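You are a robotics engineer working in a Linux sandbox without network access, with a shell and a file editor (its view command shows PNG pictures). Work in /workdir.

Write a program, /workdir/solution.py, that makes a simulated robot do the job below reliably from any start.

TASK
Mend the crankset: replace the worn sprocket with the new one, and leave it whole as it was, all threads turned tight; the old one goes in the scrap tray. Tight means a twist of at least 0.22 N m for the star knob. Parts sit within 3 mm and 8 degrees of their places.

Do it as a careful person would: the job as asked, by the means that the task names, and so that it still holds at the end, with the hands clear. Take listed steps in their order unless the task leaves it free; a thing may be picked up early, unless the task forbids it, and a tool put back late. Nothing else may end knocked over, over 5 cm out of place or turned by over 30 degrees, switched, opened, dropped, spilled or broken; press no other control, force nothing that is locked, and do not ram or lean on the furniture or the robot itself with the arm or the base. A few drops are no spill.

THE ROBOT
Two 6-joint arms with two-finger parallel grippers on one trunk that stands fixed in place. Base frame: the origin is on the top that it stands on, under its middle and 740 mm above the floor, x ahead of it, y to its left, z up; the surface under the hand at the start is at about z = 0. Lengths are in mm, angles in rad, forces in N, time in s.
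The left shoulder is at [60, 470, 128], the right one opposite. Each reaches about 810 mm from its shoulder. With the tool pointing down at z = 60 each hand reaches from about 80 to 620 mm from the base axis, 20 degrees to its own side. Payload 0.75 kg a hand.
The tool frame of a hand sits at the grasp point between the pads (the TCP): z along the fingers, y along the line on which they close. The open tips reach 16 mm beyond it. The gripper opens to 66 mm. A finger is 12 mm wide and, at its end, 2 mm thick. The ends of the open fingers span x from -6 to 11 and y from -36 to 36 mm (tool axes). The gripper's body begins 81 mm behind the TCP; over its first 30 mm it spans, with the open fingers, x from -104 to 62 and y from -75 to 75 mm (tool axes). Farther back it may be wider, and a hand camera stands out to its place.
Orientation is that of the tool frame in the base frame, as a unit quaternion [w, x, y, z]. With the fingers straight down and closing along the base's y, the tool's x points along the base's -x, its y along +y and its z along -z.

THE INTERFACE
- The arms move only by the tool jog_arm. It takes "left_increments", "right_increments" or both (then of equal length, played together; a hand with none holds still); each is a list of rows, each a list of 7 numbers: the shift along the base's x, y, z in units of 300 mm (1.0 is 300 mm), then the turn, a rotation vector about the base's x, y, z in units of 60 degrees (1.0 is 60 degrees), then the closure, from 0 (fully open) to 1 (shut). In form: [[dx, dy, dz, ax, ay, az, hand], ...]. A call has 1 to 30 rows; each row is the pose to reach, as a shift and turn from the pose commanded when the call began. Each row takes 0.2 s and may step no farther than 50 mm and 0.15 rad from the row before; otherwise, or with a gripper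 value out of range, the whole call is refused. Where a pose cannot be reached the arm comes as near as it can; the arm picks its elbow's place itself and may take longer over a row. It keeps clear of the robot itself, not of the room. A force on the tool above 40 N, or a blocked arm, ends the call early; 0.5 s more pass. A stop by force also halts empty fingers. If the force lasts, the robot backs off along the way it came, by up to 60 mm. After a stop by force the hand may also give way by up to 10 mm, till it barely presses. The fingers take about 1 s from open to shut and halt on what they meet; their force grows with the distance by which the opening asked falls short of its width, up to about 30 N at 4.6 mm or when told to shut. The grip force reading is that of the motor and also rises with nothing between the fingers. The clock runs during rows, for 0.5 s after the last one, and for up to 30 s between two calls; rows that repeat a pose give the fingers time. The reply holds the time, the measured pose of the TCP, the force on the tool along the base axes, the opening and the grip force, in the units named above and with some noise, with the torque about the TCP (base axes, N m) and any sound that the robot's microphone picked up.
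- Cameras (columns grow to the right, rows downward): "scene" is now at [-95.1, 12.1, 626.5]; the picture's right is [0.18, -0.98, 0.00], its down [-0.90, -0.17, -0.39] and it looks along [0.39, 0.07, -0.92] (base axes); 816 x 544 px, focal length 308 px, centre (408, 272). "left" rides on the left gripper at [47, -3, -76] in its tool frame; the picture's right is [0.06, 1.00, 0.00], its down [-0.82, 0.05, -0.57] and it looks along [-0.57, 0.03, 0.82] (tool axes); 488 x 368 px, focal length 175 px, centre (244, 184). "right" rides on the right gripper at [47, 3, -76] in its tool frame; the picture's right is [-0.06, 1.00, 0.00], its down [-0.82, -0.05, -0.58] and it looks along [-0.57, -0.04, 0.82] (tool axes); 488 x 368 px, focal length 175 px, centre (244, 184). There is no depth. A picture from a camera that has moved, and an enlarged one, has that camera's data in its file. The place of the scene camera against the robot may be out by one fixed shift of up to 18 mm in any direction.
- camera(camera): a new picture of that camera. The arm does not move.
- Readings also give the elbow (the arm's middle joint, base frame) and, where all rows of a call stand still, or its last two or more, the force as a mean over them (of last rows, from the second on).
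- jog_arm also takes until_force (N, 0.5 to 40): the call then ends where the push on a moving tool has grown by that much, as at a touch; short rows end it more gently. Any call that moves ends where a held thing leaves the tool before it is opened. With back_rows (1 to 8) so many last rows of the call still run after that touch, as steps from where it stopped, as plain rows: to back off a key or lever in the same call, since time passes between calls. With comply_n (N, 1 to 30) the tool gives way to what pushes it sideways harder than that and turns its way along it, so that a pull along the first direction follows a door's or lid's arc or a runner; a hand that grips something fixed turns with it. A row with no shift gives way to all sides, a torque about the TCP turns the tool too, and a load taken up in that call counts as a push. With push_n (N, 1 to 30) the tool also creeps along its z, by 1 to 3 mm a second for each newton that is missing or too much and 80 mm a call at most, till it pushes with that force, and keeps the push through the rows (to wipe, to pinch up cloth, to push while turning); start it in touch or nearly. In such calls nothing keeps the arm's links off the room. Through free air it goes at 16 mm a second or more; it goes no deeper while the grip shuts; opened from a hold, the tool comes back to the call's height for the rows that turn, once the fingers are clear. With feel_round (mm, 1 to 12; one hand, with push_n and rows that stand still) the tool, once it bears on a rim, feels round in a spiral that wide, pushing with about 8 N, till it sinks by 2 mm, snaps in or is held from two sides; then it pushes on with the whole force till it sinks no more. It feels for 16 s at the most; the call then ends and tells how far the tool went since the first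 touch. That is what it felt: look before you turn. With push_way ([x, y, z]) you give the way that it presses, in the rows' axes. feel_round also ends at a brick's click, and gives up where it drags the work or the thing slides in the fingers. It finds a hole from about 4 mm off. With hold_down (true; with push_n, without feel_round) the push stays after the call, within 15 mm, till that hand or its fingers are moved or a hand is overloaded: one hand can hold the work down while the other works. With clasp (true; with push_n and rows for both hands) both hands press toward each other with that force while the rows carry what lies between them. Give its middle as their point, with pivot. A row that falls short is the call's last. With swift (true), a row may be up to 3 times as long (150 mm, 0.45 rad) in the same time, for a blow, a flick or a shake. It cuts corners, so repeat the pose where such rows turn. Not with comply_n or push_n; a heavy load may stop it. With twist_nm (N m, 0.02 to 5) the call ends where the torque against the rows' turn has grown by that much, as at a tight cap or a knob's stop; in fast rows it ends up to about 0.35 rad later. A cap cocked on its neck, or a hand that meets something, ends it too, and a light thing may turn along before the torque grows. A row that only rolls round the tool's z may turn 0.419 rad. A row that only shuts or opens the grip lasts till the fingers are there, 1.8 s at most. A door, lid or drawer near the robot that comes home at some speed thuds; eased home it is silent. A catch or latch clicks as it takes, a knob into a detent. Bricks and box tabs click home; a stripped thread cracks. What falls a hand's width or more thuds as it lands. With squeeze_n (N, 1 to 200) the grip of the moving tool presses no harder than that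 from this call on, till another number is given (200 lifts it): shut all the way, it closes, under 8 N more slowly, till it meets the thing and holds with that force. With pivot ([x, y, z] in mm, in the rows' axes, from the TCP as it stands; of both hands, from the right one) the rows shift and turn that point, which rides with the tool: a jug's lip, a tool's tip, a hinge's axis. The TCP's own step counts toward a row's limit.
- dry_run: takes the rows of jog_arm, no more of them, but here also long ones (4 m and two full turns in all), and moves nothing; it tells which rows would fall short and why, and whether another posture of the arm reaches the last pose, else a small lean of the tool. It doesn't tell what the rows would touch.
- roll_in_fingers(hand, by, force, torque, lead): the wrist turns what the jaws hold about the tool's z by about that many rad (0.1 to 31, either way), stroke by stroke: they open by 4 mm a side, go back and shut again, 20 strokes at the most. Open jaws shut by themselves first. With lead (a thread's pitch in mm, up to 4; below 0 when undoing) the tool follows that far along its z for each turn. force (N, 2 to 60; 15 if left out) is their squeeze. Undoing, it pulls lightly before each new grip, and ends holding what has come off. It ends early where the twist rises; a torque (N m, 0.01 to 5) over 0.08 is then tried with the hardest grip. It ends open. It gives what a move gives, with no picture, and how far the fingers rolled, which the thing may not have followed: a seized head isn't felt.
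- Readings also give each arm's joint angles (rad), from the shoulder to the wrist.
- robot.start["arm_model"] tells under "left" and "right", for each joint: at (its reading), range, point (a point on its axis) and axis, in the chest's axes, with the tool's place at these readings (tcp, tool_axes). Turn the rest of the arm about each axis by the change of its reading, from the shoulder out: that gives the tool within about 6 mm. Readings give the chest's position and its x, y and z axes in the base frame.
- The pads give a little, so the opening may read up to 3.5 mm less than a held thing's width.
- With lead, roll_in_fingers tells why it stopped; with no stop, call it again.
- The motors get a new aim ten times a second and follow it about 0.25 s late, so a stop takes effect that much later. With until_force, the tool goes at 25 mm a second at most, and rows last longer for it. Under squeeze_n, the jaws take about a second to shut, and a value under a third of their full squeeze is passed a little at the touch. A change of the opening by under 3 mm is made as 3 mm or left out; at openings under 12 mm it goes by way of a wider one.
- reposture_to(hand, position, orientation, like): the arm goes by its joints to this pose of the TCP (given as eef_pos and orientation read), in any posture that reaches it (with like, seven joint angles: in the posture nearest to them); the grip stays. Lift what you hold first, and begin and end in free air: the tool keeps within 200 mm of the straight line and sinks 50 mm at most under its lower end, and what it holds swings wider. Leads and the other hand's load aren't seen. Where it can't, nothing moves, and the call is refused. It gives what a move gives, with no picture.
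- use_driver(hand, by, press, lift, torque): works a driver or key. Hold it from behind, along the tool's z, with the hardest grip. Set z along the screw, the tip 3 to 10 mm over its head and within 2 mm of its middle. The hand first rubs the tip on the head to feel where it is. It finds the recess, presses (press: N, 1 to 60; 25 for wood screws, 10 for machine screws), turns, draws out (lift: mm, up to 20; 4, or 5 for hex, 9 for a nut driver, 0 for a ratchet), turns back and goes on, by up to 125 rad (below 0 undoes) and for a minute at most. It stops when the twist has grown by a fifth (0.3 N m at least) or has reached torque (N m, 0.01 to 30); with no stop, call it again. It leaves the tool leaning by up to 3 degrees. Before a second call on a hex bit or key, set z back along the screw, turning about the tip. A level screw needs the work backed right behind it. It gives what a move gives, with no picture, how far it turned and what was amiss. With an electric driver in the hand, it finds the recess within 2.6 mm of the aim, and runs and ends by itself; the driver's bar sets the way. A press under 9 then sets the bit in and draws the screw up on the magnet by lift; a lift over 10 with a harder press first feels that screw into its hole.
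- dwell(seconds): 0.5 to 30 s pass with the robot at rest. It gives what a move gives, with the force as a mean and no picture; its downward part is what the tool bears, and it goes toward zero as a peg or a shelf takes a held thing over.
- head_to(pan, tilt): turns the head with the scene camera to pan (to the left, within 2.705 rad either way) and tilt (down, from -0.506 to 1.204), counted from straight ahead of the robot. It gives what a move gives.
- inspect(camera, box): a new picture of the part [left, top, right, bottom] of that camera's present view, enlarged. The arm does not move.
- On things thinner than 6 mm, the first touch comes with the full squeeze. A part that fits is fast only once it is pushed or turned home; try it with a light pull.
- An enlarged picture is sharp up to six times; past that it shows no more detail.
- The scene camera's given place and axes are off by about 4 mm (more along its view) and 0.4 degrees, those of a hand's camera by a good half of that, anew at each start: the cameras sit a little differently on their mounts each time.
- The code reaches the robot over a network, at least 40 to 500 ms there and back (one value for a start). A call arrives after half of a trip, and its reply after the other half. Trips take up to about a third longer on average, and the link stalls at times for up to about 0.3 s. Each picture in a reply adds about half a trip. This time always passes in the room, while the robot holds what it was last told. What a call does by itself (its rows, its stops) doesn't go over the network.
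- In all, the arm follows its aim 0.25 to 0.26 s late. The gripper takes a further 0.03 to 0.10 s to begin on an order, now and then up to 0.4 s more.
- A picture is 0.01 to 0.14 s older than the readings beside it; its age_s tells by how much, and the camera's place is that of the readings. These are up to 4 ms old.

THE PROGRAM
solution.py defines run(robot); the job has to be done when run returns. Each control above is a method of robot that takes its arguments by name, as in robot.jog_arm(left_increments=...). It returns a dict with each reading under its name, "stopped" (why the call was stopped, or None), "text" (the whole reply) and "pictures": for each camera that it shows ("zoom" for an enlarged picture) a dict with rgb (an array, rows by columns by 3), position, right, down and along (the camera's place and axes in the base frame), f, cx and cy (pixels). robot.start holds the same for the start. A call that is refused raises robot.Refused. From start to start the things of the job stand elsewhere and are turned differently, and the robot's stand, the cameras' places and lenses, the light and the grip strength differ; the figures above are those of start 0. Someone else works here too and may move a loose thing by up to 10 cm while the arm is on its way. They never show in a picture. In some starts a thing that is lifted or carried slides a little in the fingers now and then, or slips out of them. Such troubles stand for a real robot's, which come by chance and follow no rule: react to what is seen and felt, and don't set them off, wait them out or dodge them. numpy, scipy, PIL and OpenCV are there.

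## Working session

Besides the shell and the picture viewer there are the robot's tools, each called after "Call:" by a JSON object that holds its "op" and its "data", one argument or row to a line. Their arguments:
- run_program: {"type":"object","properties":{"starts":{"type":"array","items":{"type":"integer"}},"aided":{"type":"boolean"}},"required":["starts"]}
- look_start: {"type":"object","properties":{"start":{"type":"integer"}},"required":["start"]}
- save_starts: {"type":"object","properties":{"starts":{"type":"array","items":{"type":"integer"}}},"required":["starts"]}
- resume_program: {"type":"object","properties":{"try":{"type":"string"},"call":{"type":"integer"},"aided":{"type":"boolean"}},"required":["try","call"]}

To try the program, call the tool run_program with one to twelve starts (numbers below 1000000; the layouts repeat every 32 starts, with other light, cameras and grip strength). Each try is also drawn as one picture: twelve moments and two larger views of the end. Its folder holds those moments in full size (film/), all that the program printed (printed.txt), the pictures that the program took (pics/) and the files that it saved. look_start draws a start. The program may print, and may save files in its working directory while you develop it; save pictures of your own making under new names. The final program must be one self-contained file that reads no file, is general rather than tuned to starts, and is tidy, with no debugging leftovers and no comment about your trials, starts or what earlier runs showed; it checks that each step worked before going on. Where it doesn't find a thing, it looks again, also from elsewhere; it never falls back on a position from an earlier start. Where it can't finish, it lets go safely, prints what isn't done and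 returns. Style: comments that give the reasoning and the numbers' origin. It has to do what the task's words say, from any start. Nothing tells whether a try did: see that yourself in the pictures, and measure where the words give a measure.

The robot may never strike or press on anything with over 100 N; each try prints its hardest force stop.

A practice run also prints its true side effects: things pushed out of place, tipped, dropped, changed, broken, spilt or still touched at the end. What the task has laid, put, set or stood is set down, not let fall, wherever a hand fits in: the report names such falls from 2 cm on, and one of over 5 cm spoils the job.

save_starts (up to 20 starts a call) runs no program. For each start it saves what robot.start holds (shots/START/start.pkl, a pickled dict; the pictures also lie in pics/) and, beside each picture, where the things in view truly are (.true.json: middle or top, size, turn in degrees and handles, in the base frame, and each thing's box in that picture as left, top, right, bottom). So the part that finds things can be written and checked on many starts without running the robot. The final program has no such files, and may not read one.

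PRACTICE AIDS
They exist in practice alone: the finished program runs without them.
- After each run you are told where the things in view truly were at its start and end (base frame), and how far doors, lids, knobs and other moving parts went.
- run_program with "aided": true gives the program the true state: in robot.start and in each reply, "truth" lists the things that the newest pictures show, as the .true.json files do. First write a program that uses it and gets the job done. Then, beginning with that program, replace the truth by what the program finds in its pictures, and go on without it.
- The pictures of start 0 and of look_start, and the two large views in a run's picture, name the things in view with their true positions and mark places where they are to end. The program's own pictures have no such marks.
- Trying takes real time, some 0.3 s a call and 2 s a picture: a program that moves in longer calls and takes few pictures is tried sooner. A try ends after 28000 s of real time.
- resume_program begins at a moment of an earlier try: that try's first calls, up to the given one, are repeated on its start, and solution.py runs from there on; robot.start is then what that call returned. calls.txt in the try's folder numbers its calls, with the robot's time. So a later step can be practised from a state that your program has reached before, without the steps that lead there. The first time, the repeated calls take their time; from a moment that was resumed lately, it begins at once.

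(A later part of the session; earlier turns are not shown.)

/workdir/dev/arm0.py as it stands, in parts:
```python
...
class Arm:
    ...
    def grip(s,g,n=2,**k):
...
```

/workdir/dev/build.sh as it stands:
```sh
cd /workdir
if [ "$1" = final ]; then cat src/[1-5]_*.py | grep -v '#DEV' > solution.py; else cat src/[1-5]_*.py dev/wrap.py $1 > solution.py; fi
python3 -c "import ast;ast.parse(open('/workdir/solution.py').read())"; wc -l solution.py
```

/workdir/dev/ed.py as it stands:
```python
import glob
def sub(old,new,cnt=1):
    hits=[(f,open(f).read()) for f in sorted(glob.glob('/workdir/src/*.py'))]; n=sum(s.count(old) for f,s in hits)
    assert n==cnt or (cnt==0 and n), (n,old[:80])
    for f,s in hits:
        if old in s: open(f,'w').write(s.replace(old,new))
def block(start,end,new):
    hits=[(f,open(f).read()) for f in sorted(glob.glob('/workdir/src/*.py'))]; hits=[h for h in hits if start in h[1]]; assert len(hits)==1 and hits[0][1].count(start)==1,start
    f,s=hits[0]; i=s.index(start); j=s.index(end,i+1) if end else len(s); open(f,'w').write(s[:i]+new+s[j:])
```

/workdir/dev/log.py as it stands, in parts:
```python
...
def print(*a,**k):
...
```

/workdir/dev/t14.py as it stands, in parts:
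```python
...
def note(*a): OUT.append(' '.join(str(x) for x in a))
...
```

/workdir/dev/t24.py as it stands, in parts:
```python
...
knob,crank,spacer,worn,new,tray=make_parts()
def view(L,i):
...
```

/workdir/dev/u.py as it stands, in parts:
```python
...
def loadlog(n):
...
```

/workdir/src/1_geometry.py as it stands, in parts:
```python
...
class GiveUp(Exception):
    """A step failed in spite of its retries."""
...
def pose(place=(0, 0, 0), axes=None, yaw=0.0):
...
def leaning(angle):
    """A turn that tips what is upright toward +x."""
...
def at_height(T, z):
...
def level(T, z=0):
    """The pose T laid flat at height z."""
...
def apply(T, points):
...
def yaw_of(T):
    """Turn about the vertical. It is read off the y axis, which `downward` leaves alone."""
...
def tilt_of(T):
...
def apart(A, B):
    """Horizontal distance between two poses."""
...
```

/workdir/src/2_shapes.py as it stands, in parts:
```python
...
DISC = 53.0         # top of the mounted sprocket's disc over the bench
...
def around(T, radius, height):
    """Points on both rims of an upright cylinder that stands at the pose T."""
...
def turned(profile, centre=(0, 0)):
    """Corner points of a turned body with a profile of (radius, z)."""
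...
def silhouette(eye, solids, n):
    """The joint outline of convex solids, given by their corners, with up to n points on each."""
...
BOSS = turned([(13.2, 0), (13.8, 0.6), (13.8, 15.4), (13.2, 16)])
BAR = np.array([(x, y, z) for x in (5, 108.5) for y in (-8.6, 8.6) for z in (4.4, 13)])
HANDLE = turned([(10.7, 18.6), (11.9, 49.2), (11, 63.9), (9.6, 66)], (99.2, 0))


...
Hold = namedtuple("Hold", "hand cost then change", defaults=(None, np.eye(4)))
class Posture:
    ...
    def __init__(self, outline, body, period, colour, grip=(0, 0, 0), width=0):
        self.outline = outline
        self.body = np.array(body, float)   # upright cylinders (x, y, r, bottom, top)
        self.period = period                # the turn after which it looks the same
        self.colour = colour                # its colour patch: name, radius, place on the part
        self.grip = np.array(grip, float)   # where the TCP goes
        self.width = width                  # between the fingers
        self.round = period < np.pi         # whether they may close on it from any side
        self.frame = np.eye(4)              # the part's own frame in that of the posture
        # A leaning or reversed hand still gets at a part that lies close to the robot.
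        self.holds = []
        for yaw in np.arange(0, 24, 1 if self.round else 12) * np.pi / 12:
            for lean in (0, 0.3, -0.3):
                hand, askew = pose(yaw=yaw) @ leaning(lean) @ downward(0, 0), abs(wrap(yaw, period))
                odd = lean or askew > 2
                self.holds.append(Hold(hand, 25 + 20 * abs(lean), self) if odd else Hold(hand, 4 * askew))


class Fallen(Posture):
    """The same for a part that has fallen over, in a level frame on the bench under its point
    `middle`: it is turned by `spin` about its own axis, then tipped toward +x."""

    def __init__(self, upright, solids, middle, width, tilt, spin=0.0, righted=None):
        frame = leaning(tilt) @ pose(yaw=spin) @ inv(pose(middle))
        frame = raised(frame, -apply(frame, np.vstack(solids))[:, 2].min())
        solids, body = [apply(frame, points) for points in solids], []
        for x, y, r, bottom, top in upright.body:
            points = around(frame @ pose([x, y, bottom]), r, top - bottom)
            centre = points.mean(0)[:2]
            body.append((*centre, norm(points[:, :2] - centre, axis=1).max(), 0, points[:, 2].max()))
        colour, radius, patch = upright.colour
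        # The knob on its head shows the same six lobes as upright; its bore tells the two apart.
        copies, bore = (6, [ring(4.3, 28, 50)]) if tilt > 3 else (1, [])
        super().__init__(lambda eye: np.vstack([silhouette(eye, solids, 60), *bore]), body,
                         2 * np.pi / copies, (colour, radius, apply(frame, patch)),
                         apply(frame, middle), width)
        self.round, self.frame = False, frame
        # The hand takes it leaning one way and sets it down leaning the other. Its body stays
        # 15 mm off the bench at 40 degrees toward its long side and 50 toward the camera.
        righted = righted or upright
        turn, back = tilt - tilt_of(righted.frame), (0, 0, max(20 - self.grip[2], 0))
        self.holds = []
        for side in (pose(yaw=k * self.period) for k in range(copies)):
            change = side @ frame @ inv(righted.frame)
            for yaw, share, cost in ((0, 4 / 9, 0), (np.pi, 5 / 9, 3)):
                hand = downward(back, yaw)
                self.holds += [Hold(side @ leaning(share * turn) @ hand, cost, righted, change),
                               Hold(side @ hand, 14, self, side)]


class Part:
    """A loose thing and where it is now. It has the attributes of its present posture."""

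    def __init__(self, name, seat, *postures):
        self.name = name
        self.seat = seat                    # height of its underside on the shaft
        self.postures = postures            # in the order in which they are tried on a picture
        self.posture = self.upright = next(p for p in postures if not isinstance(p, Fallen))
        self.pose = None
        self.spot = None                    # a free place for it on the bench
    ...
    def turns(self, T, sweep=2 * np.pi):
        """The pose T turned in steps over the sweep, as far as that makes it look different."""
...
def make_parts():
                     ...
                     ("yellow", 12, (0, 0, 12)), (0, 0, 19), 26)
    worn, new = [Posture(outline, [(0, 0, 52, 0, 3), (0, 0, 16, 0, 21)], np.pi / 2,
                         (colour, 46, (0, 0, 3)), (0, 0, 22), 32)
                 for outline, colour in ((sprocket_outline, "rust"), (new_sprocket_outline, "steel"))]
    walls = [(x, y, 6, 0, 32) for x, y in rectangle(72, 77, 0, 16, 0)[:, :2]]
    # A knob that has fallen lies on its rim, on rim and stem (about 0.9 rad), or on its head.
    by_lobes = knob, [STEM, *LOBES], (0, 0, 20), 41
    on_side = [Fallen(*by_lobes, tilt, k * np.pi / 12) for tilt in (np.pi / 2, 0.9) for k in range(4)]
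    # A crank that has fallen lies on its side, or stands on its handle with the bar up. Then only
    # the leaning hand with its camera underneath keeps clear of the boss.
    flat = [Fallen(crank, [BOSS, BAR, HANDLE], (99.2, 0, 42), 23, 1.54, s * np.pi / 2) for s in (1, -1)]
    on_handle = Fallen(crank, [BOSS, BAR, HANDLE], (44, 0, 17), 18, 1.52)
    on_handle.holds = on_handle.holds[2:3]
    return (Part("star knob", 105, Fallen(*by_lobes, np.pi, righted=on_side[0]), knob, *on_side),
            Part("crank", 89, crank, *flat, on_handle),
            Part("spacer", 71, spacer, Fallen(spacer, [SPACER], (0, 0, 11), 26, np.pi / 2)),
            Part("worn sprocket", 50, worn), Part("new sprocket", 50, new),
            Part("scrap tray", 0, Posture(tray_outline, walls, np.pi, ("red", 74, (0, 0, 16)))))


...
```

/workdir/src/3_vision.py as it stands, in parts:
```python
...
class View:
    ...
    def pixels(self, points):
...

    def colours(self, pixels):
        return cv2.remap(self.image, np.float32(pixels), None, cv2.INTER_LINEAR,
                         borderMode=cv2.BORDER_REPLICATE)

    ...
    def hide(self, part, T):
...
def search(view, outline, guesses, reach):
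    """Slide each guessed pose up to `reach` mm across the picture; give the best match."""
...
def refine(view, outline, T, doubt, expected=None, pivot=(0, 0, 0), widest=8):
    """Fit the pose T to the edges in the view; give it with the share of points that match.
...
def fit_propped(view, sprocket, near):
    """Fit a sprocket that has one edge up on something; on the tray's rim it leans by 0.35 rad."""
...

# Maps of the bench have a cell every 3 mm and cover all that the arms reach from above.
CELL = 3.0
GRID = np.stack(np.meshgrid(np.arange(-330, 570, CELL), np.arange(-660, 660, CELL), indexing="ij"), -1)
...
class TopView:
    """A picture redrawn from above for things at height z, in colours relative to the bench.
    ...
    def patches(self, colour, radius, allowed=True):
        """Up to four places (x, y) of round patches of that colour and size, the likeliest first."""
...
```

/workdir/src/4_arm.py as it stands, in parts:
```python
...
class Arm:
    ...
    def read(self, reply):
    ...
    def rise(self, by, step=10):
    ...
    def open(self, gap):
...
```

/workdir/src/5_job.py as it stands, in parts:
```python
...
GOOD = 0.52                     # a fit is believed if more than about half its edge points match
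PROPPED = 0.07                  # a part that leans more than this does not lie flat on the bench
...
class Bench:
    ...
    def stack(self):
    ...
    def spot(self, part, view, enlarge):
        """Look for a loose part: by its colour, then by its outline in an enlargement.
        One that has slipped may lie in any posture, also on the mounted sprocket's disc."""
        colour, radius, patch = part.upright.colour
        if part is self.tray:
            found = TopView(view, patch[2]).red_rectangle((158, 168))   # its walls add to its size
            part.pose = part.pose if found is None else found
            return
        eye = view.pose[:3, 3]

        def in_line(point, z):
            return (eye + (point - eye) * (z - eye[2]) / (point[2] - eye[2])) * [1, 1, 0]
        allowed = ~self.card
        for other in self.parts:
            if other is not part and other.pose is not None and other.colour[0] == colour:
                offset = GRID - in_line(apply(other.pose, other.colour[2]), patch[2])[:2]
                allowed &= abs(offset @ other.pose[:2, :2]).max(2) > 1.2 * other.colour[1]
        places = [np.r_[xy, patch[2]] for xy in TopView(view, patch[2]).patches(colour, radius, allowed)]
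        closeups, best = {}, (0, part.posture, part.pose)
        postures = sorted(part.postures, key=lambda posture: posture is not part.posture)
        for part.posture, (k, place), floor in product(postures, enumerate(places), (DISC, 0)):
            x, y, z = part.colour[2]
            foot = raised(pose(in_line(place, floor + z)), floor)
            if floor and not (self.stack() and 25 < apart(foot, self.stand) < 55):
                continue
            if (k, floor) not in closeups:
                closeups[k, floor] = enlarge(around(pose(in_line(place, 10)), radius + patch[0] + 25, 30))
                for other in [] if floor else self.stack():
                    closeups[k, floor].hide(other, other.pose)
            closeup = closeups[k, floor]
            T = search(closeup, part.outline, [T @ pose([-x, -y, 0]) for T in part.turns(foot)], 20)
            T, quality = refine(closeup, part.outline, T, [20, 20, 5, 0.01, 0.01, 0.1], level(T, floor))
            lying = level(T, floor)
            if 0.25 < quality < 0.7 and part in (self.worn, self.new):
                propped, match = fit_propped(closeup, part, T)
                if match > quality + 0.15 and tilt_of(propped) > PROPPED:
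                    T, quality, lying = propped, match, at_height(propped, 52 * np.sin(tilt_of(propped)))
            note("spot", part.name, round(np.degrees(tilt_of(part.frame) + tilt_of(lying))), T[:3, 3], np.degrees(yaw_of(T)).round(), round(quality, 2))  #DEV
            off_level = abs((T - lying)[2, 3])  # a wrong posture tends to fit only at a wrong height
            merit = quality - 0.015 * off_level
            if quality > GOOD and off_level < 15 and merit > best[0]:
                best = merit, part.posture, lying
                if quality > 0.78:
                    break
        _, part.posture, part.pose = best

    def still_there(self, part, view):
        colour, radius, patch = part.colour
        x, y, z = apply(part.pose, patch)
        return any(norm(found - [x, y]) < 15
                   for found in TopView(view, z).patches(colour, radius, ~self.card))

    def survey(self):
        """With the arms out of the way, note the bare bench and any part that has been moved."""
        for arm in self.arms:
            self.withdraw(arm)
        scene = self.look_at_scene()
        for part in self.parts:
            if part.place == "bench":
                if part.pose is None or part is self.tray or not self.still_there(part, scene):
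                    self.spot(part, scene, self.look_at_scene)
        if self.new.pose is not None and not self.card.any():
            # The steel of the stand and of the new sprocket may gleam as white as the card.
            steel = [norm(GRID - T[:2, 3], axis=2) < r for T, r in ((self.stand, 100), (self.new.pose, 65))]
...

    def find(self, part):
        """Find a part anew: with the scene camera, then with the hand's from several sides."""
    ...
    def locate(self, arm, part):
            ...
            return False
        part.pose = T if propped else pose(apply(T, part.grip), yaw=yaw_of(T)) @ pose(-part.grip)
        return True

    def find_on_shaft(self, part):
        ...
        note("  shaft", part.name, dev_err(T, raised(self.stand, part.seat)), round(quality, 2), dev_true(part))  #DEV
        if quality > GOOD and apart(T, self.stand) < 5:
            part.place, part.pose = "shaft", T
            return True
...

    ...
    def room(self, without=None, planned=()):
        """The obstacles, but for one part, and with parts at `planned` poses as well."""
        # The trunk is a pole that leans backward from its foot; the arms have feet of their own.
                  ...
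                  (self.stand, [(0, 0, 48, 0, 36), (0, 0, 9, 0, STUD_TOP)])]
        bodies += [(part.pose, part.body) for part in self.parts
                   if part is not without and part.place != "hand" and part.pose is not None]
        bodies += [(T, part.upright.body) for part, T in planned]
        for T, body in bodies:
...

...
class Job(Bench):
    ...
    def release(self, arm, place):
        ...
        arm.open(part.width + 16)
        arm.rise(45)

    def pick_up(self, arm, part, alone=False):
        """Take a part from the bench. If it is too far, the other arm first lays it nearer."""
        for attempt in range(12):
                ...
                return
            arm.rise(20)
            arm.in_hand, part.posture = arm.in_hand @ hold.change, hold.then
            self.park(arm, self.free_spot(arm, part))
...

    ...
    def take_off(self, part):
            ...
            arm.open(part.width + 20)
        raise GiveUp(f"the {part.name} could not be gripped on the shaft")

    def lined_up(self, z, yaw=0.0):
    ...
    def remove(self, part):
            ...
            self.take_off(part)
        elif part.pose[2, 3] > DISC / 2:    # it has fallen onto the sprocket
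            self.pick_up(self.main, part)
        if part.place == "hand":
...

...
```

View /workdir/dev/m.png

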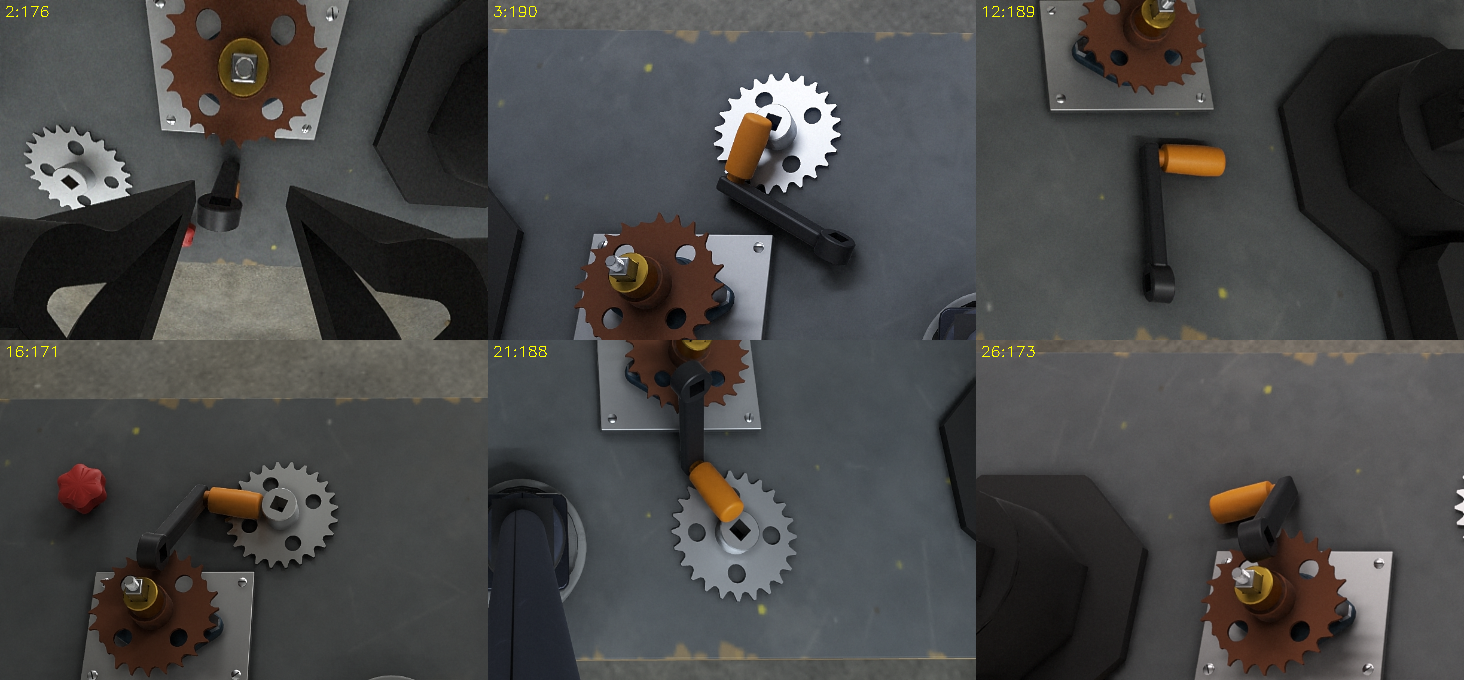

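```bash
cd /workdir; cp -r src src_v30; cd runs; for p in crank spacer "new sprocket" "star knob"; do grep -h "shaft $p" 02[13589]_*/out.txt 030*/out.txt | sed 's/.*\] \([01]\.[0-9]*\) .*/\1/' | sort -n | head -20 | tr '\n' ' '; echo; done; cd ../dev; cat > e33.py <<'EOF'
from ed import *
block('''    # A crank that has fallen lies on its side''','''    return (Part("star knob"''','')
sub('''Part("crank", 89, crank, *flat, on_handle),''','''Part("crank", 89, crank),''')
sub('''HANDLE = turned([(10.7, 18.6), (11.9, 49.2), (11, 63.9), (9.6, 66)], (99.2, 0))
''','''MID_HANDLE = np.array([99.2, 0, 42])
HANDLE = turned([(10.7, 18.6), (11.9, 49.2), (11, 63.9), (9.6, 66)], MID_HANDLE)
''')
sub('''else Hold(hand, 4 * askew))
''','''else Hold(hand, 4 * askew))

    def settle(self, T):
        """The posture and level pose for which a fit T, which may lean a little, stands."""
        return self, pose(apply(T, self.grip), yaw=yaw_of(T)) @ pose(-self.grip)
''')
sub('''        frame = leaning(tilt) @ pose(yaw=spin) @ inv(pose(middle))
''','''        self.kind = upright, solids, middle, width
        frame = leaning(tilt) @ pose(yaw=spin) @ inv(pose(middle))
''')
sub('''                               Hold(side @ hand, 14, self, side)]
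''','''                               Hold(side @ hand, 14, self, side)]

    def settle(self, T):
        return super().settle(T) if self.period < np.pi else fallen_at(T @ self.frame, *self.kind)


def fallen_at(T, *kind):
    """The posture and its level pose for a part whose own frame lies at T."""
    _, tilt, spin = Rotation.from_matrix(T[:3, :3]).as_euler("ZYZ")
    posture = Fallen(*kind, tilt, spin)
    return posture, T @ inv(posture.frame)
''')
sub('''# Maps of the bench have a cell''','''def fit_tumbled(view, crank, place):
    """Fit a crank that lies anyhow: first its handle, which shows at `place`, then the turn about
    that. Give the posture, its pose and the share of points that match."""
    solids, handles, fits = [HANDLE, BOSS, BAR], [], []

    def fit(outline, guesses, reach):
        T = search(view, outline, [T @ pose(-MID_HANDLE) for T in guesses], reach)
        return refine(view, outline, T, [5, 5, 5, 0.15, 0.15, 0.15], pivot=MID_HANDLE, widest=12)
    for tilt, yaws in product((0.6, 1.1, 1.5), np.arange(64).reshape(4, -1) * np.pi / 32):
        middle = view.in_line(place, 38 * np.cos(tilt) + 12 * np.sin(tilt))     # its foot is on the bench
        handles.append(fit(lambda eye: silhouette(eye, solids[:1], 60),
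                           [pose(middle, yaw=yaw) @ leaning(tilt) for yaw in yaws], 20))
    for T, _ in sorted(handles, key=lambda handle: -handle[1])[:6]:
        fits.append(fit(lambda eye: silhouette(eye, solids, 60),
                        [T @ pose(MID_HANDLE, yaw=spin) for spin in np.arange(-1.8, 1.8, 0.04)], 3))
    T, quality = max(fits, key=lambda fit: fit[1])
    return *fallen_at(T, crank.upright, solids, MID_HANDLE, 23), quality


# Maps of the bench have a cell''')
sub('''    def colours(self, pixels):''','''    def in_line(self, point, z):
        """The point at height z that shows in the same place as this one."""
        eye = self.pose[:3, 3]
        return eye + (point - eye) * (z - eye[2]) / (point[2] - eye[2])

    def colours(self, pixels):''')
block('''        eye = view.pose[:3, 3]

        def in_line''','''    def still_there''','''        allowed = ~self.card
        for other in self.parts:
            if other is not part and other.pose is not None and other.colour[0] == colour:
                offset = GRID - view.in_line(apply(other.pose, other.colour[2]), patch[2])[:2]
                allowed &= abs(offset @ other.pose[:2, :2]).max(2) > 1.2 * other.colour[1]
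        places = [np.r_[xy, patch[2]] for xy in TopView(view, patch[2]).patches(colour, radius, allowed)]
        closeups, fits = {}, [(0, part.posture, part.pose)]

        def consider(posture, T, quality, lying):
            off_level = abs((T - lying)[2, 3])  # a wrong posture tends to fit only at a wrong height
            note("spot", part.name, round(np.degrees(tilt_of(lying @ posture.frame))), T[:3, 3], np.degrees(yaw_of(T)).round(), round(quality, 2))  #DEV
            if quality > GOOD and off_level < 15:
                fits.append((quality - 0.015 * off_level, posture, lying))
        postures = sorted(part.postures, key=lambda posture: posture is not part.posture)
        for part.posture, (k, place), floor in product(postures, enumerate(places), (DISC, 0)):
            x, y, z = part.colour[2]
            foot = at_height(pose(view.in_line(place, floor + z)), floor)
            if floor and not (self.stack() and 25 < apart(foot, self.stand) < 55):
                continue
            if (k, floor) not in closeups:
                middle = level(pose(view.in_line(place, 10)))
                closeups[k, floor] = enlarge(around(middle, radius + patch[0] + 25, 30))
                for other in [] if floor or part is self.crank else self.stack():
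                    closeups[k, floor].hide(other, other.pose)
            closeup = closeups[k, floor]
            T = search(closeup, part.outline, [T @ pose([-x, -y, 0]) for T in part.turns(foot)], 20)
            T, quality = refine(closeup, part.outline, T, [20, 20, 5, 0.01, 0.01, 0.1], level(T, floor))
            consider(part.posture, T, quality, level(T, floor))
            if 0.25 < quality < 0.7 and part in (self.worn, self.new):
                T, match = fit_propped(closeup, part, T)
                if match > quality + 0.15 and tilt_of(T) > PROPPED:
                    consider(part.posture, T, match, at_height(T, 52 * np.sin(tilt_of(T))))
            elif quality < 0.65 and part is self.crank:
                posture, T, match = fit_tumbled(closeup, part, place)
                if tilt_of(posture.frame) > PROPPED:
                    consider(posture, T, match, level(T))
            if fits[-1][0] > 0.75:
                break
        _, part.posture, part.pose = max(fits, key=lambda fit: fit[0])

''')
sub('''        part.pose = T if propped else pose(apply(T, part.grip), yaw=yaw_of(T)) @ pose(-part.grip)
''','''        part.posture, part.pose = (part.posture, T) if propped else part.settle(T)
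''')
sub('''        bodies += [(part.pose, part.body) for part in self.parts
                   if part is not without and part.place != "hand" and part.pose is not None]
''','''        for part in self.parts:
            if part.place != "hand" and part.pose is not None:
                tall = part.body[:, 4] > part.grip[2] + 30
                bodies.append((part.pose, part.body[tall] if part is without else part.body))
''')
sub('''"""The obstacles, but for one part, and with parts at `planned` poses as well."""''','''"""The obstacles, with parts at `planned` poses as well. Of the part `without` only that
        counts which stands well above the fingers that take it."""''')
sub('''        elif part.pose[2, 3] > DISC / 2:    # it has fallen onto the sprocket
''','''        elif part.pose[2, 3] > DISC / 2 or part.posture is not part.upright:    # it has fallen
''')
sub('''            arm.rise(20)
            arm.in_hand, part.posture''','''            arm.rise(60 if part is self.crank else 20)      # room for it to swing upright
            arm.in_hand, part.posture''')
sub('''        raise GiveUp(f"the {part.name} could not be gripped on the shaft")
''','''        arm.rise(45)
        self.find(part)                     # it was not on the shaft after all
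        self.pick_up(arm, part)
''')
EOF
python3 e33.py; bash build.sh dev/x_lift.py; cat > t33.py <<'EOF'
from t24 import *
import time
ims=[]
for r in ('29_0','30_0','30_3','30_4','30_12','30_16','30_17','30_21','30_26','19_37','19_43'):
    L=loadlog(r); lines=open(glob.glob(f'../runs/0{r[:2]}_start{r[3:]}/out.txt')[0]).read().splitlines()
    k=int([l for l in lines if 'LOST crank' in l][0].split()[0])
    j=[i for i in range(k,len(L)) if L[i][0]=='inspect' and L[i][1]['camera']=='scene'][0]
    t=[t for t in L[j][2]['truth'] if 'crank' in t['name']]
    v=view(L,j); v.open[3:-3,3:-3]=1; pl=TopView(view(L,j-1),45).patches('yellow',11)
    pl=min(pl,key=lambda p:norm(v.pixels(np.r_[p,45])-v.size/2)); t0=time.time()
    po,T,q=fit_tumbled(v,crank,np.r_[pl,45]); P=T@po.frame
    print(r,round(q,2),T[2,3].round(1),apply(P,(48,0,33)).round(),round(np.degrees(tilt_of(P))),t and (t[0]['centre'],t[0]['tilt']),round(time.time()-t0))
EOF
python3 t33.py
```

```text
0.38 0.39 0.39 0.43 0.46 0.47 0.5 0.5 0.51 0.54 0.66 0.84 0.85 0.85 0.85 0.85 0.86 0.86 0.87 0.87 
0.72 0.74 0.76 0.76 0.76 0.78 0.79 0.8 0.8 0.8 0.82 0.82 0.84 0.84 0.85 0.85 0.86 0.86 0.86 0.87 
0.76 0.76 0.78 0.78 0.79 0.79 0.79 0.8 0.8 0.8 0.8 0.81 0.81 0.81 0.81 0.81 0.81 0.81 0.82 0.82 
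0.9 0.91 0.91 0.93 0.93 0.94 0.96 0.96 0.96 0.96 0.96 0.97 0.97 0.97 0.97 0.97 0.97 0.97 0.97 0.97 
2002 solution.py
29_0 0.52 3.3 [ 62. -98.  61.] 69 ([50.0, -133.0, 62.0], 87) 9
30_0 0.77 -10.1 [ 82. -58.   8.] 93 ([78.0, -56.0, 15.0], 94) 9
30_3 0.79 7.5 [128. 146.  35.] 63 ([131.0, 151.0, 26.0], 60) 7
30_4 0.61 -18.1 [211. 241.  41.] 60 ([231.0, 253.0, 13.0], 88) 6
30_12 0.73 9.8 [   3. -259.   30.] 86 ([8.0, -268.0, 13.0], 88) 8
30_16 0.51 31.5 [154. 163.  57.] 62 ([173.0, 157.0, 44.0], 88) 7
30_17 0.79 8.3 [  34. -243.   71.] 89 ([42.0, -248.0, 61.0], 88) 6
30_21 0.9 6.6 [  64. -146.   74.] 67 ([69.0, -147.0, 67.0], 66) 7
30_26 0.51 8.4 [104. 264.  46.] 88 ([107.0, 275.0, 49.0], 92) 7
19_37 0.65 -29.6 [107. 149.  15.] 17 ([96.0, 143.0, 32.0], 1) 7
19_43 0.61 7.5 [297. 194.  43.] 74 ([306.0, 200.0, 12.0], 85) 6
```

```bash
cd /workdir/dev; nproc; cat > t34.py <<'EOF'
from t24 import *
import time
from multiprocessing import Pool
cv2.setNumThreads(1)
def ft(view, crank, place, tilts, keep, widest, lean, rounds):
    solids = [HANDLE, BOSS, BAR]
    def fit(solids, guesses, reach, lean):
        def outline(eye): return silhouette(eye, solids, 60)
        T = search(view, outline, [T @ pose(-MID_HANDLE) for T in guesses], reach)
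        middle, tilt = apply(T, MID_HANDLE), tilt_of(T)
        T = pose(view.in_line(middle, 38 * max(np.cos(tilt),0) + 12 * np.sin(tilt)) - middle) @ T
        return refine(view, outline, T, [3, 3, 3, lean, lean, 0.15], pivot=MID_HANDLE, widest=widest)
    fits = [fit(solids[:1], [pose(view.in_line(place,20), yaw=yaw) @ leaning(tilt) for yaw in yaws], 20, lean)
            for tilt, yaws in product(tilts, np.arange(64).reshape(4, -1) * np.pi / 32)]
    for keep in (keep, 2)[:rounds]:
        fits = [fit(solids, [T @ pose(MID_HANDLE, yaw=spin) for spin in np.arange(-1.8, 1.8, 0.04)], 3, .15) for T, _ in sorted(fits, key=lambda fit: -fit[1])[:keep]]
    T, quality = max(fits, key=lambda fit: fit[1])
    return *fallen_at(T, crank.upright, solids, MID_HANDLE, 23), quality
def case(r):
    L=loadlog(r); lines=open(glob.glob(f'../runs/0{r[:2]}_start{r[3:]}/out.txt')[0]).read().splitlines()
    k=int([l for l in lines if 'LOST crank' in l][0].split()[0])
    j=[i for i in range(k,len(L)) if L[i][0]=='inspect' and L[i][1]['camera']=='scene'][0]
    t=[t for t in L[j][2]['truth'] if 'crank' in t['name']][0]
    v=view(L,j); v.open[3:-3,3:-3]=1; pl=TopView(view(L,j-1),45).patches('yellow',11)
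    pl=min(pl,key=lambda p:norm(v.pixels(np.r_[p,45])-v.size/2)); o=[r.ljust(6)]
    for a in (((.6,1.1,1.54),6,12,.15,1),((.6,1.1,1.54),6,12,.05,1),((.6,1.1,1.54),6,12,.05,2),((.6,1.1,1.54),6,6,.05,2),((.5,.85,1.2,1.54),8,8,.05,2)):
        po,T,q=ft(v,crank,np.r_[pl,45],*a); P=T@po.frame
        o.append(f"{q:.2f} z{T[2,3]:3.0f} e{norm(apply(P,(48,0,33))-t['centre']):2.0f} t{np.degrees(tilt_of(P))-t['tilt']:3.0f} |")
    return ' '.join(o)
for o in Pool(4).map(case,('29_0','30_0','30_3','30_4','30_12','30_16','30_17','30_21','30_26','19_43')): print(o)
EOF
time OMP_NUM_THREADS=1 python3 t34.py
```

```text
2
29_0   0.57 z -0 e11 t 10 | 0.87 z  2 e 3 t  1 | 0.88 z  3 e 3 t  1 | 0.88 z  3 e 3 t  1 | 0.88 z  3 e 3 t  1 |
30_0   0.74 z -4 e 7 t -2 | 0.86 z -1 e 5 t -2 | 0.85 z -2 e 5 t -1 | 0.85 z -2 e 5 t -1 | 0.86 z -2 e 5 t -1 |
30_3   0.51 z -0 e24 t  7 | 0.93 z  0 e 3 t  1 | 0.93 z  1 e 3 t  1 | 0.93 z  1 e 3 t  1 | 0.66 z-17 e 8 t -9 |
30_4   0.71 z  0 e 8 t -3 | 0.72 z -0 e 8 t -3 | 0.70 z  1 e10 t -3 | 0.74 z -2 e 6 t  0 | 0.67 z -1 e 7 t  0 |
30_12  0.80 z  0 e 4 t  0 | 0.80 z  1 e 5 t  0 | 0.80 z  1 e 5 t  0 | 0.80 z  1 e 5 t  0 | 0.80 z  1 e 5 t  0 |
30_16  0.72 z  0 e10 t  0 | 0.74 z  2 e 9 t  1 | 0.76 z  1 e10 t  0 | 0.58 z  1 e10 t -1 | 0.74 z  1 e10 t  0 |
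30_17  0.56 z -0 e17 t  6 | 0.81 z  3 e 8 t  1 | 0.83 z  4 e 9 t  1 | 0.83 z  4 e 9 t  1 | 0.82 z  4 e 9 t  1 |
30_21  0.61 z  1 e18 t 15 | 0.69 z  5 e 6 t -1 | 0.90 z  4 e 5 t  1 | 0.71 z  5 e 6 t -1 | 0.89 z  3 e 5 t  1 |
30_26  0.40 z-20 e41 t-29 | 0.40 z-11 e38 t-27 | 0.43 z-31 e44 t-26 | 0.46 z-38 e46 t-32 | 0.57 z-77 e64 t-46 |
19_43  0.62 z-14 e 7 t  6 | 0.85 z -5 e 1 t  0 | 0.84 z -3 e 2 t  0 | 0.84 z -3 e 2 t  0 | 0.84 z -3 e 2 t  0 |
real	3m17.149s
user	5m54.325s
sys	0m31.586s
```

```bash
cd /workdir/dev; cat > e34.py <<'EOF'
from ed import *
block('def fit_tumbled','# Maps of the bench have','''def fit_tumbled(view, crank, place):
    """Fit a crank that lies anyhow: first its handle, which shows at `place`, then the turn about
    that. Give the posture, its pose and the share of points that match."""
    def fit(solids, guesses, reach, lean):
        def outline(eye):
            return silhouette(eye, solids, 60)
        T = search(view, outline, [T @ pose(-MID_HANDLE) for T in guesses], reach)
        middle, tilt = apply(T, MID_HANDLE), min(tilt_of(T), np.pi / 2)
        height = 38 * np.cos(tilt) + 12 * np.sin(tilt)      # with the handle's foot on the bench
        T = pose(view.in_line(middle, height) - middle) @ T
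        return refine(view, outline, T, [3, 3, 3, lean, lean, 0.15], pivot=MID_HANDLE, widest=12)
    solids, spins = [HANDLE, BOSS, BAR], np.arange(-1.8, 1.8, 0.04)
    fits = [fit([HANDLE], [pose(view.in_line(place, 20), yaw=yaw) @ leaning(tilt) for yaw in yaws], 20, 0.05)
            for tilt, yaws in product((0.6, 1.1, 1.54), np.arange(64).reshape(4, -1) * np.pi / 32)]
    for likeliest in (6, 2):
        fits = [fit(solids, [T @ pose(MID_HANDLE, yaw=spin) for spin in spins], 3, 0.15)
                for T, _ in sorted(fits, key=lambda fit: -fit[1])[:likeliest]]
    T, quality = max(fits, key=lambda fit: fit[1])
    return *fallen_at(T, crank.upright, solids, MID_HANDLE, 23), quality


''')
sub('''        if quality > GOOD and apart(T, self.stand) < 5:
''','''        if quality > 0.6 and apart(T, self.stand) < 5:      # the part below it has some edges in common
''')
EOF
python3 e34.py; bash build.sh dev/x_lift.py
```

```text
2004 solution.py
```

Call:
{"op": "run_program", "data": {
  "starts": [2,3,16,21,26,5,13,18],
  "aided": true
}}

```text
start 2: the program ran to its end; ended at 323 s after 192 calls; force stops 0; side effects: none; picture: runs/031_start2/film.png
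truly, at the start (base frame, mm): new sprocket middle [154.0, 80.0, 11.0], turned -145.0 degrees; shaft spacer middle [50.0, 240.0, 80.0], turned 90.0 degrees; crank arm middle [98.0, 240.0, 122.0], turned 0.0 degrees; star knob middle [50.0, 240.0, 119.0], turned 90.0 degrees; worn sprocket middle [50.0, 240.0, 61.0], turned 90.0 degrees; scrap tray top [70.0, -160.0, 4.0], turned 90.0 degrees
truly, at the end (base frame, mm): new sprocket middle [154.0, 80.0, 11.0], turned -145.0 degrees; shaft spacer middle [50.0, 240.0, 80.0], turned 90.0 degrees; crank arm middle [170.0, 253.0, 61.0], turned -50.0 degrees; star knob middle [214.0, 176.0, 14.0], turned 129.0 degrees; worn sprocket middle [50.0, 240.0, 61.0], turned 90.0 degrees; scrap tray top [70.0, -160.0, 4.0], turned 90.0 degrees
Stopped: the crank lies where the hand cannot get at it. Not done: remove the crank; remove the spacer; fit the spacer; fit the crank.
calls 193 time 322.5 cpu 18

start 3: the program ran to its end; ended at 612 s after 353 calls; force stops 0; side effects: none; picture: runs/031_start3/film.png
truly, at the start (base frame, mm): new sprocket middle [186.0, 177.0, 11.0], turned -108.0 degrees; shaft spacer middle [50.0, 240.0, 80.0], turned 90.0 degrees; crank arm middle [98.0, 240.0, 122.0], turned 0.0 degrees; star knob middle [50.0, 240.0, 119.0], turned 90.0 degrees; worn sprocket middle [50.0, 240.0, 61.0], turned 90.0 degrees; scrap tray top [70.0, -160.0, 4.0], turned 90.0 degrees
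truly, at the end (base frame, mm): new sprocket middle [186.0, 177.0, 11.0], turned -108.0 degrees; shaft spacer middle [50.0, 240.0, 80.0], turned 90.0 degrees; crank arm middle [100.0, 240.0, 119.0], turned 0.0 degrees; star knob middle [-94.0, 287.0, 14.0], turned 135.0 degrees; worn sprocket middle [50.0, 240.0, 61.0], turned 90.0 degrees; scrap tray top [70.0, -160.0, 4.0], turned 90.0 degrees
The new sprocket is on, the star knob is tight and the worn one is in the tray.
calls 354 time 611.7 cpu 21

start 16: the program ran to its end; ended at 386 s after 191 calls; force stops 0; side effects: none; picture: runs/031_start16/film.png
truly, at the start (base frame, mm): new sprocket middle [207.0, 100.0, 11.0], turned -23.0 degrees; shaft spacer middle [100.0, 190.0, 80.0], turned 90.0 degrees; crank arm middle [148.0, 190.0, 122.0], turned 0.0 degrees; star knob middle [100.0, 190.0, 119.0], turned 90.0 degrees; worn sprocket middle [100.0, 190.0, 61.0], turned 90.0 degrees; scrap tray top [120.0, -210.0, 4.0], turned 90.0 degrees; scrap tray middle [120.0, -210.0, 16.0], turned 90.0 degrees
truly, at the end (base frame, mm): new sprocket middle [207.0, 100.0, 11.0], turned -23.0 degrees; shaft spacer middle [100.0, 190.0, 80.0], turned 91.0 degrees; crank arm middle [141.0, 205.0, 18.0], turned -34.0 degrees; star knob middle [223.0, 279.0, 14.0], turned 160.0 degrees; worn sprocket middle [100.0, 190.0, 61.0], turned 91.0 degrees; scrap tray top [120.0, -210.0, 4.0], turned 90.0 degrees; scrap tray middle [120.0, -210.0, 16.0], turned 90.0 degrees
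Stopped: the crank lies where the hand cannot get at it. Not done: remove the crank; remove the spacer; fit the spacer; fit the crank.
calls 192 time 356.5 cpu 47

start 21: the program ran to its end; ended at 334 s after 211 calls; force stops 0; side effects: none; picture: runs/031_start21/film.png
truly, at the start (base frame, mm): new sprocket middle [14.0, -177.0, 11.0], turned -138.0 degrees; shaft spacer middle [150.0, -140.0, 80.0], turned -90.0 degrees; crank arm middle [102.0, -140.0, 122.0], turned -180.0 degrees; star knob middle [150.0, -140.0, 119.0], turned -90.0 degrees; worn sprocket middle [150.0, -140.0, 61.0], turned -90.0 degrees; scrap tray top [130.0, 260.0, 4.0], turned -90.0 degrees; sealed grease tub middle [520.0, -420.0, 30.0], turned -103.0 degrees
truly, at the end (base frame, mm): new sprocket middle [14.0, -177.0, 11.0], turned -138.0 degrees; shaft spacer middle [150.0, -140.0, 80.0], turned -90.0 degrees; crank arm middle [49.0, -136.0, 64.0], turned 173.0 degrees; star knob middle [287.0, -363.0, 14.0], turned -62.0 degrees; worn sprocket middle [150.0, -140.0, 61.0], turned -90.0 degrees; scrap tray top [130.0, 260.0, 4.0], turned -90.0 degrees; sealed grease tub middle [520.0, -420.0, 30.0], turned -103.0 degrees
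Stopped: the crank lies where the hand cannot get at it. Not done: remove the crank; remove the spacer; fit the spacer; fit the crank.
calls 212 time 334.1 cpu 19

start 26: the program ran to its end; ended at 588 s after 340 calls; force stops 0; side effects: none; picture: runs/031_start26/film.png
truly, at the start (base frame, mm): new sprocket middle [141.0, 72.0, 11.0], turned 4.0 degrees; shaft spacer middle [50.0, 240.0, 80.0], turned 90.0 degrees; crank arm middle [98.0, 240.0, 122.0], turned 0.0 degrees; star knob middle [50.0, 240.0, 119.0], turned 90.0 degrees; worn sprocket middle [50.0, 240.0, 61.0], turned 90.0 degrees; scrap tray top [70.0, -160.0, 4.0], turned 90.0 degrees
truly, at the end (base frame, mm): new sprocket middle [141.0, 72.0, 11.0], turned 4.0 degrees; shaft spacer middle [50.0, 240.0, 80.0], turned 90.0 degrees; crank arm middle [100.0, 240.0, 119.0], turned 0.0 degrees; star knob middle [-33.0, 141.0, 14.0], turned 113.0 degrees; worn sprocket middle [50.0, 240.0, 61.0], turned 90.0 degrees; scrap tray top [70.0, -160.0, 4.0], turned 90.0 degrees
The new sprocket is on, the star knob is tight and the worn one is in the tray.
calls 341 time 587.8 cpu 18

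start 5: the program ran to its end; ended at 747 s after 433 calls; force stops 0; side effects: none; picture: runs/031_start5/film.png
truly, at the start (base frame, mm): new sprocket middle [194.0, 68.0, 11.0], turned 98.0 degrees; shaft spacer middle [100.0, 240.0, 80.0], turned 90.0 degrees; crank arm middle [148.0, 240.0, 122.0], turned 0.0 degrees; star knob middle [100.0, 240.0, 119.0], turned 90.0 degrees; worn sprocket middle [100.0, 240.0, 61.0], turned 90.0 degrees; scrap tray top [120.0, -160.0, 4.0], turned 90.0 degrees
truly, at the end (base frame, mm): new sprocket middle [194.0, 68.0, 11.0], turned 98.0 degrees; shaft spacer middle [100.0, 240.0, 80.0], turned 90.0 degrees; crank arm middle [150.0, 240.0, 119.0], turned 0.0 degrees; star knob middle [262.0, 178.0, 14.0], turned 131.0 degrees; worn sprocket middle [100.0, 240.0, 61.0], turned 89.0 degrees; scrap tray top [120.0, -160.0, 4.0], turned 90.0 degrees
The new sprocket is on, the star knob is tight and the worn one is in the tray.
calls 434 time 747.1 cpu 96

start 13: the program ran to its end; ended at 675 s after 338 calls; force stops 0; side effects: none; picture: runs/031_start13/film.png
truly, at the start (base frame, mm): new sprocket middle [192.0, 0.0, 11.0], turned -111.0 degrees; shaft spacer middle [100.0, 190.0, 80.0], turned 90.0 degrees; crank arm middle [148.0, 190.0, 122.0], turned 0.0 degrees; star knob middle [100.0, 190.0, 119.0], turned 90.0 degrees; worn sprocket middle [100.0, 190.0, 61.0], turned 90.0 degrees; scrap tray top [120.0, -210.0, 4.0], turned 90.0 degrees; scrap tray middle [120.0, -210.0, 16.0], turned 90.0 degrees
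truly, at the end (base frame, mm): new sprocket middle [192.0, 0.0, 11.0], turned -111.0 degrees; shaft spacer middle [100.0, 190.0, 80.0], turned 90.0 degrees; crank arm middle [150.0, 190.0, 119.0], turned 0.0 degrees; star knob middle [218.0, 285.0, 14.0], turned 161.0 degrees; worn sprocket middle [100.0, 190.0, 61.0], turned 90.0 degrees; scrap tray top [120.0, -210.0, 4.0], turned 90.0 degrees; scrap tray middle [120.0, -210.0, 16.0], turned 90.0 degrees
The new sprocket is on, the star knob is tight and the worn one is in the tray.
calls 339 time 674.6 cpu 19

start 18: the program ran to its end; ended at 762 s after 416 calls; force stops 0; side effects: none; picture: runs/031_start18/film.png
truly, at the start (base frame, mm): new sprocket middle [162.0, 35.0, 11.0], turned 159.0 degrees; shaft spacer middle [50.0, 240.0, 80.0], turned 90.0 degrees; crank arm middle [98.0, 240.0, 122.0], turned 0.0 degrees; star knob middle [50.0, 240.0, 119.0], turned 90.0 degrees; worn sprocket middle [50.0, 240.0, 61.0], turned 90.0 degrees; scrap tray top [70.0, -160.0, 4.0], turned 90.0 degrees
truly, at the end (base frame, mm): new sprocket middle [162.0, 35.0, 11.0], turned 159.0 degrees; shaft spacer middle [50.0, 240.0, 80.0], turned 90.0 degrees; crank arm middle [100.0, 240.0, 119.0], turned 0.0 degrees; star knob middle [239.0, 238.0, 14.0], turned 147.0 degrees; worn sprocket middle [50.0, 240.0, 61.0], turned 90.0 degrees; scrap tray top [70.0, -160.0, 4.0], turned 90.0 degrees
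The new sprocket is on, the star knob is tight and the worn one is in the tray.
calls 417 time 762.4 cpu 60
```

```bash
cd /workdir && ls && wc -l src/*.py && ls -d tries/* 2>/dev/null | tail -5; cat dev/build.sh; cat dev/o.sh
```

```text
dev
pics
runs
shots
solution.py
src
src_v14
src_v18
src_v26
src_v30
start0
    98 src/1_geometry.py
   303 src/2_shapes.py
   260 src/3_vision.py
   412 src/4_arm.py
   865 src/5_job.py
  1938 total
cd /workdir
if [ "$1" = final ]; then cat src/[1-5]_*.py | grep -v '#DEV' > solution.py; else cat src/[1-5]_*.py dev/wrap.py $1 > solution.py; fi
python3 -c "import ast;ast.parse(open('/workdir/solution.py').read())"; wc -l solution.py
# o.sh RUN_START from to [exclude]
awk -v a=$2 -v b=$3 '($1+0>=a && $1+0<=b)' /workdir/runs/$(printf %03d ${1%_*})_*[a-z]${1#*_}/out.txt | grep -v "${4:-@@}" | sed 's/  */ /g;s/\[ /[/g;s/ \]/]/g;s/\. / /g;s/\.\]/]/g;s/-0 /0 /g;s/\.0,/,/g' | cut -c1-170
```

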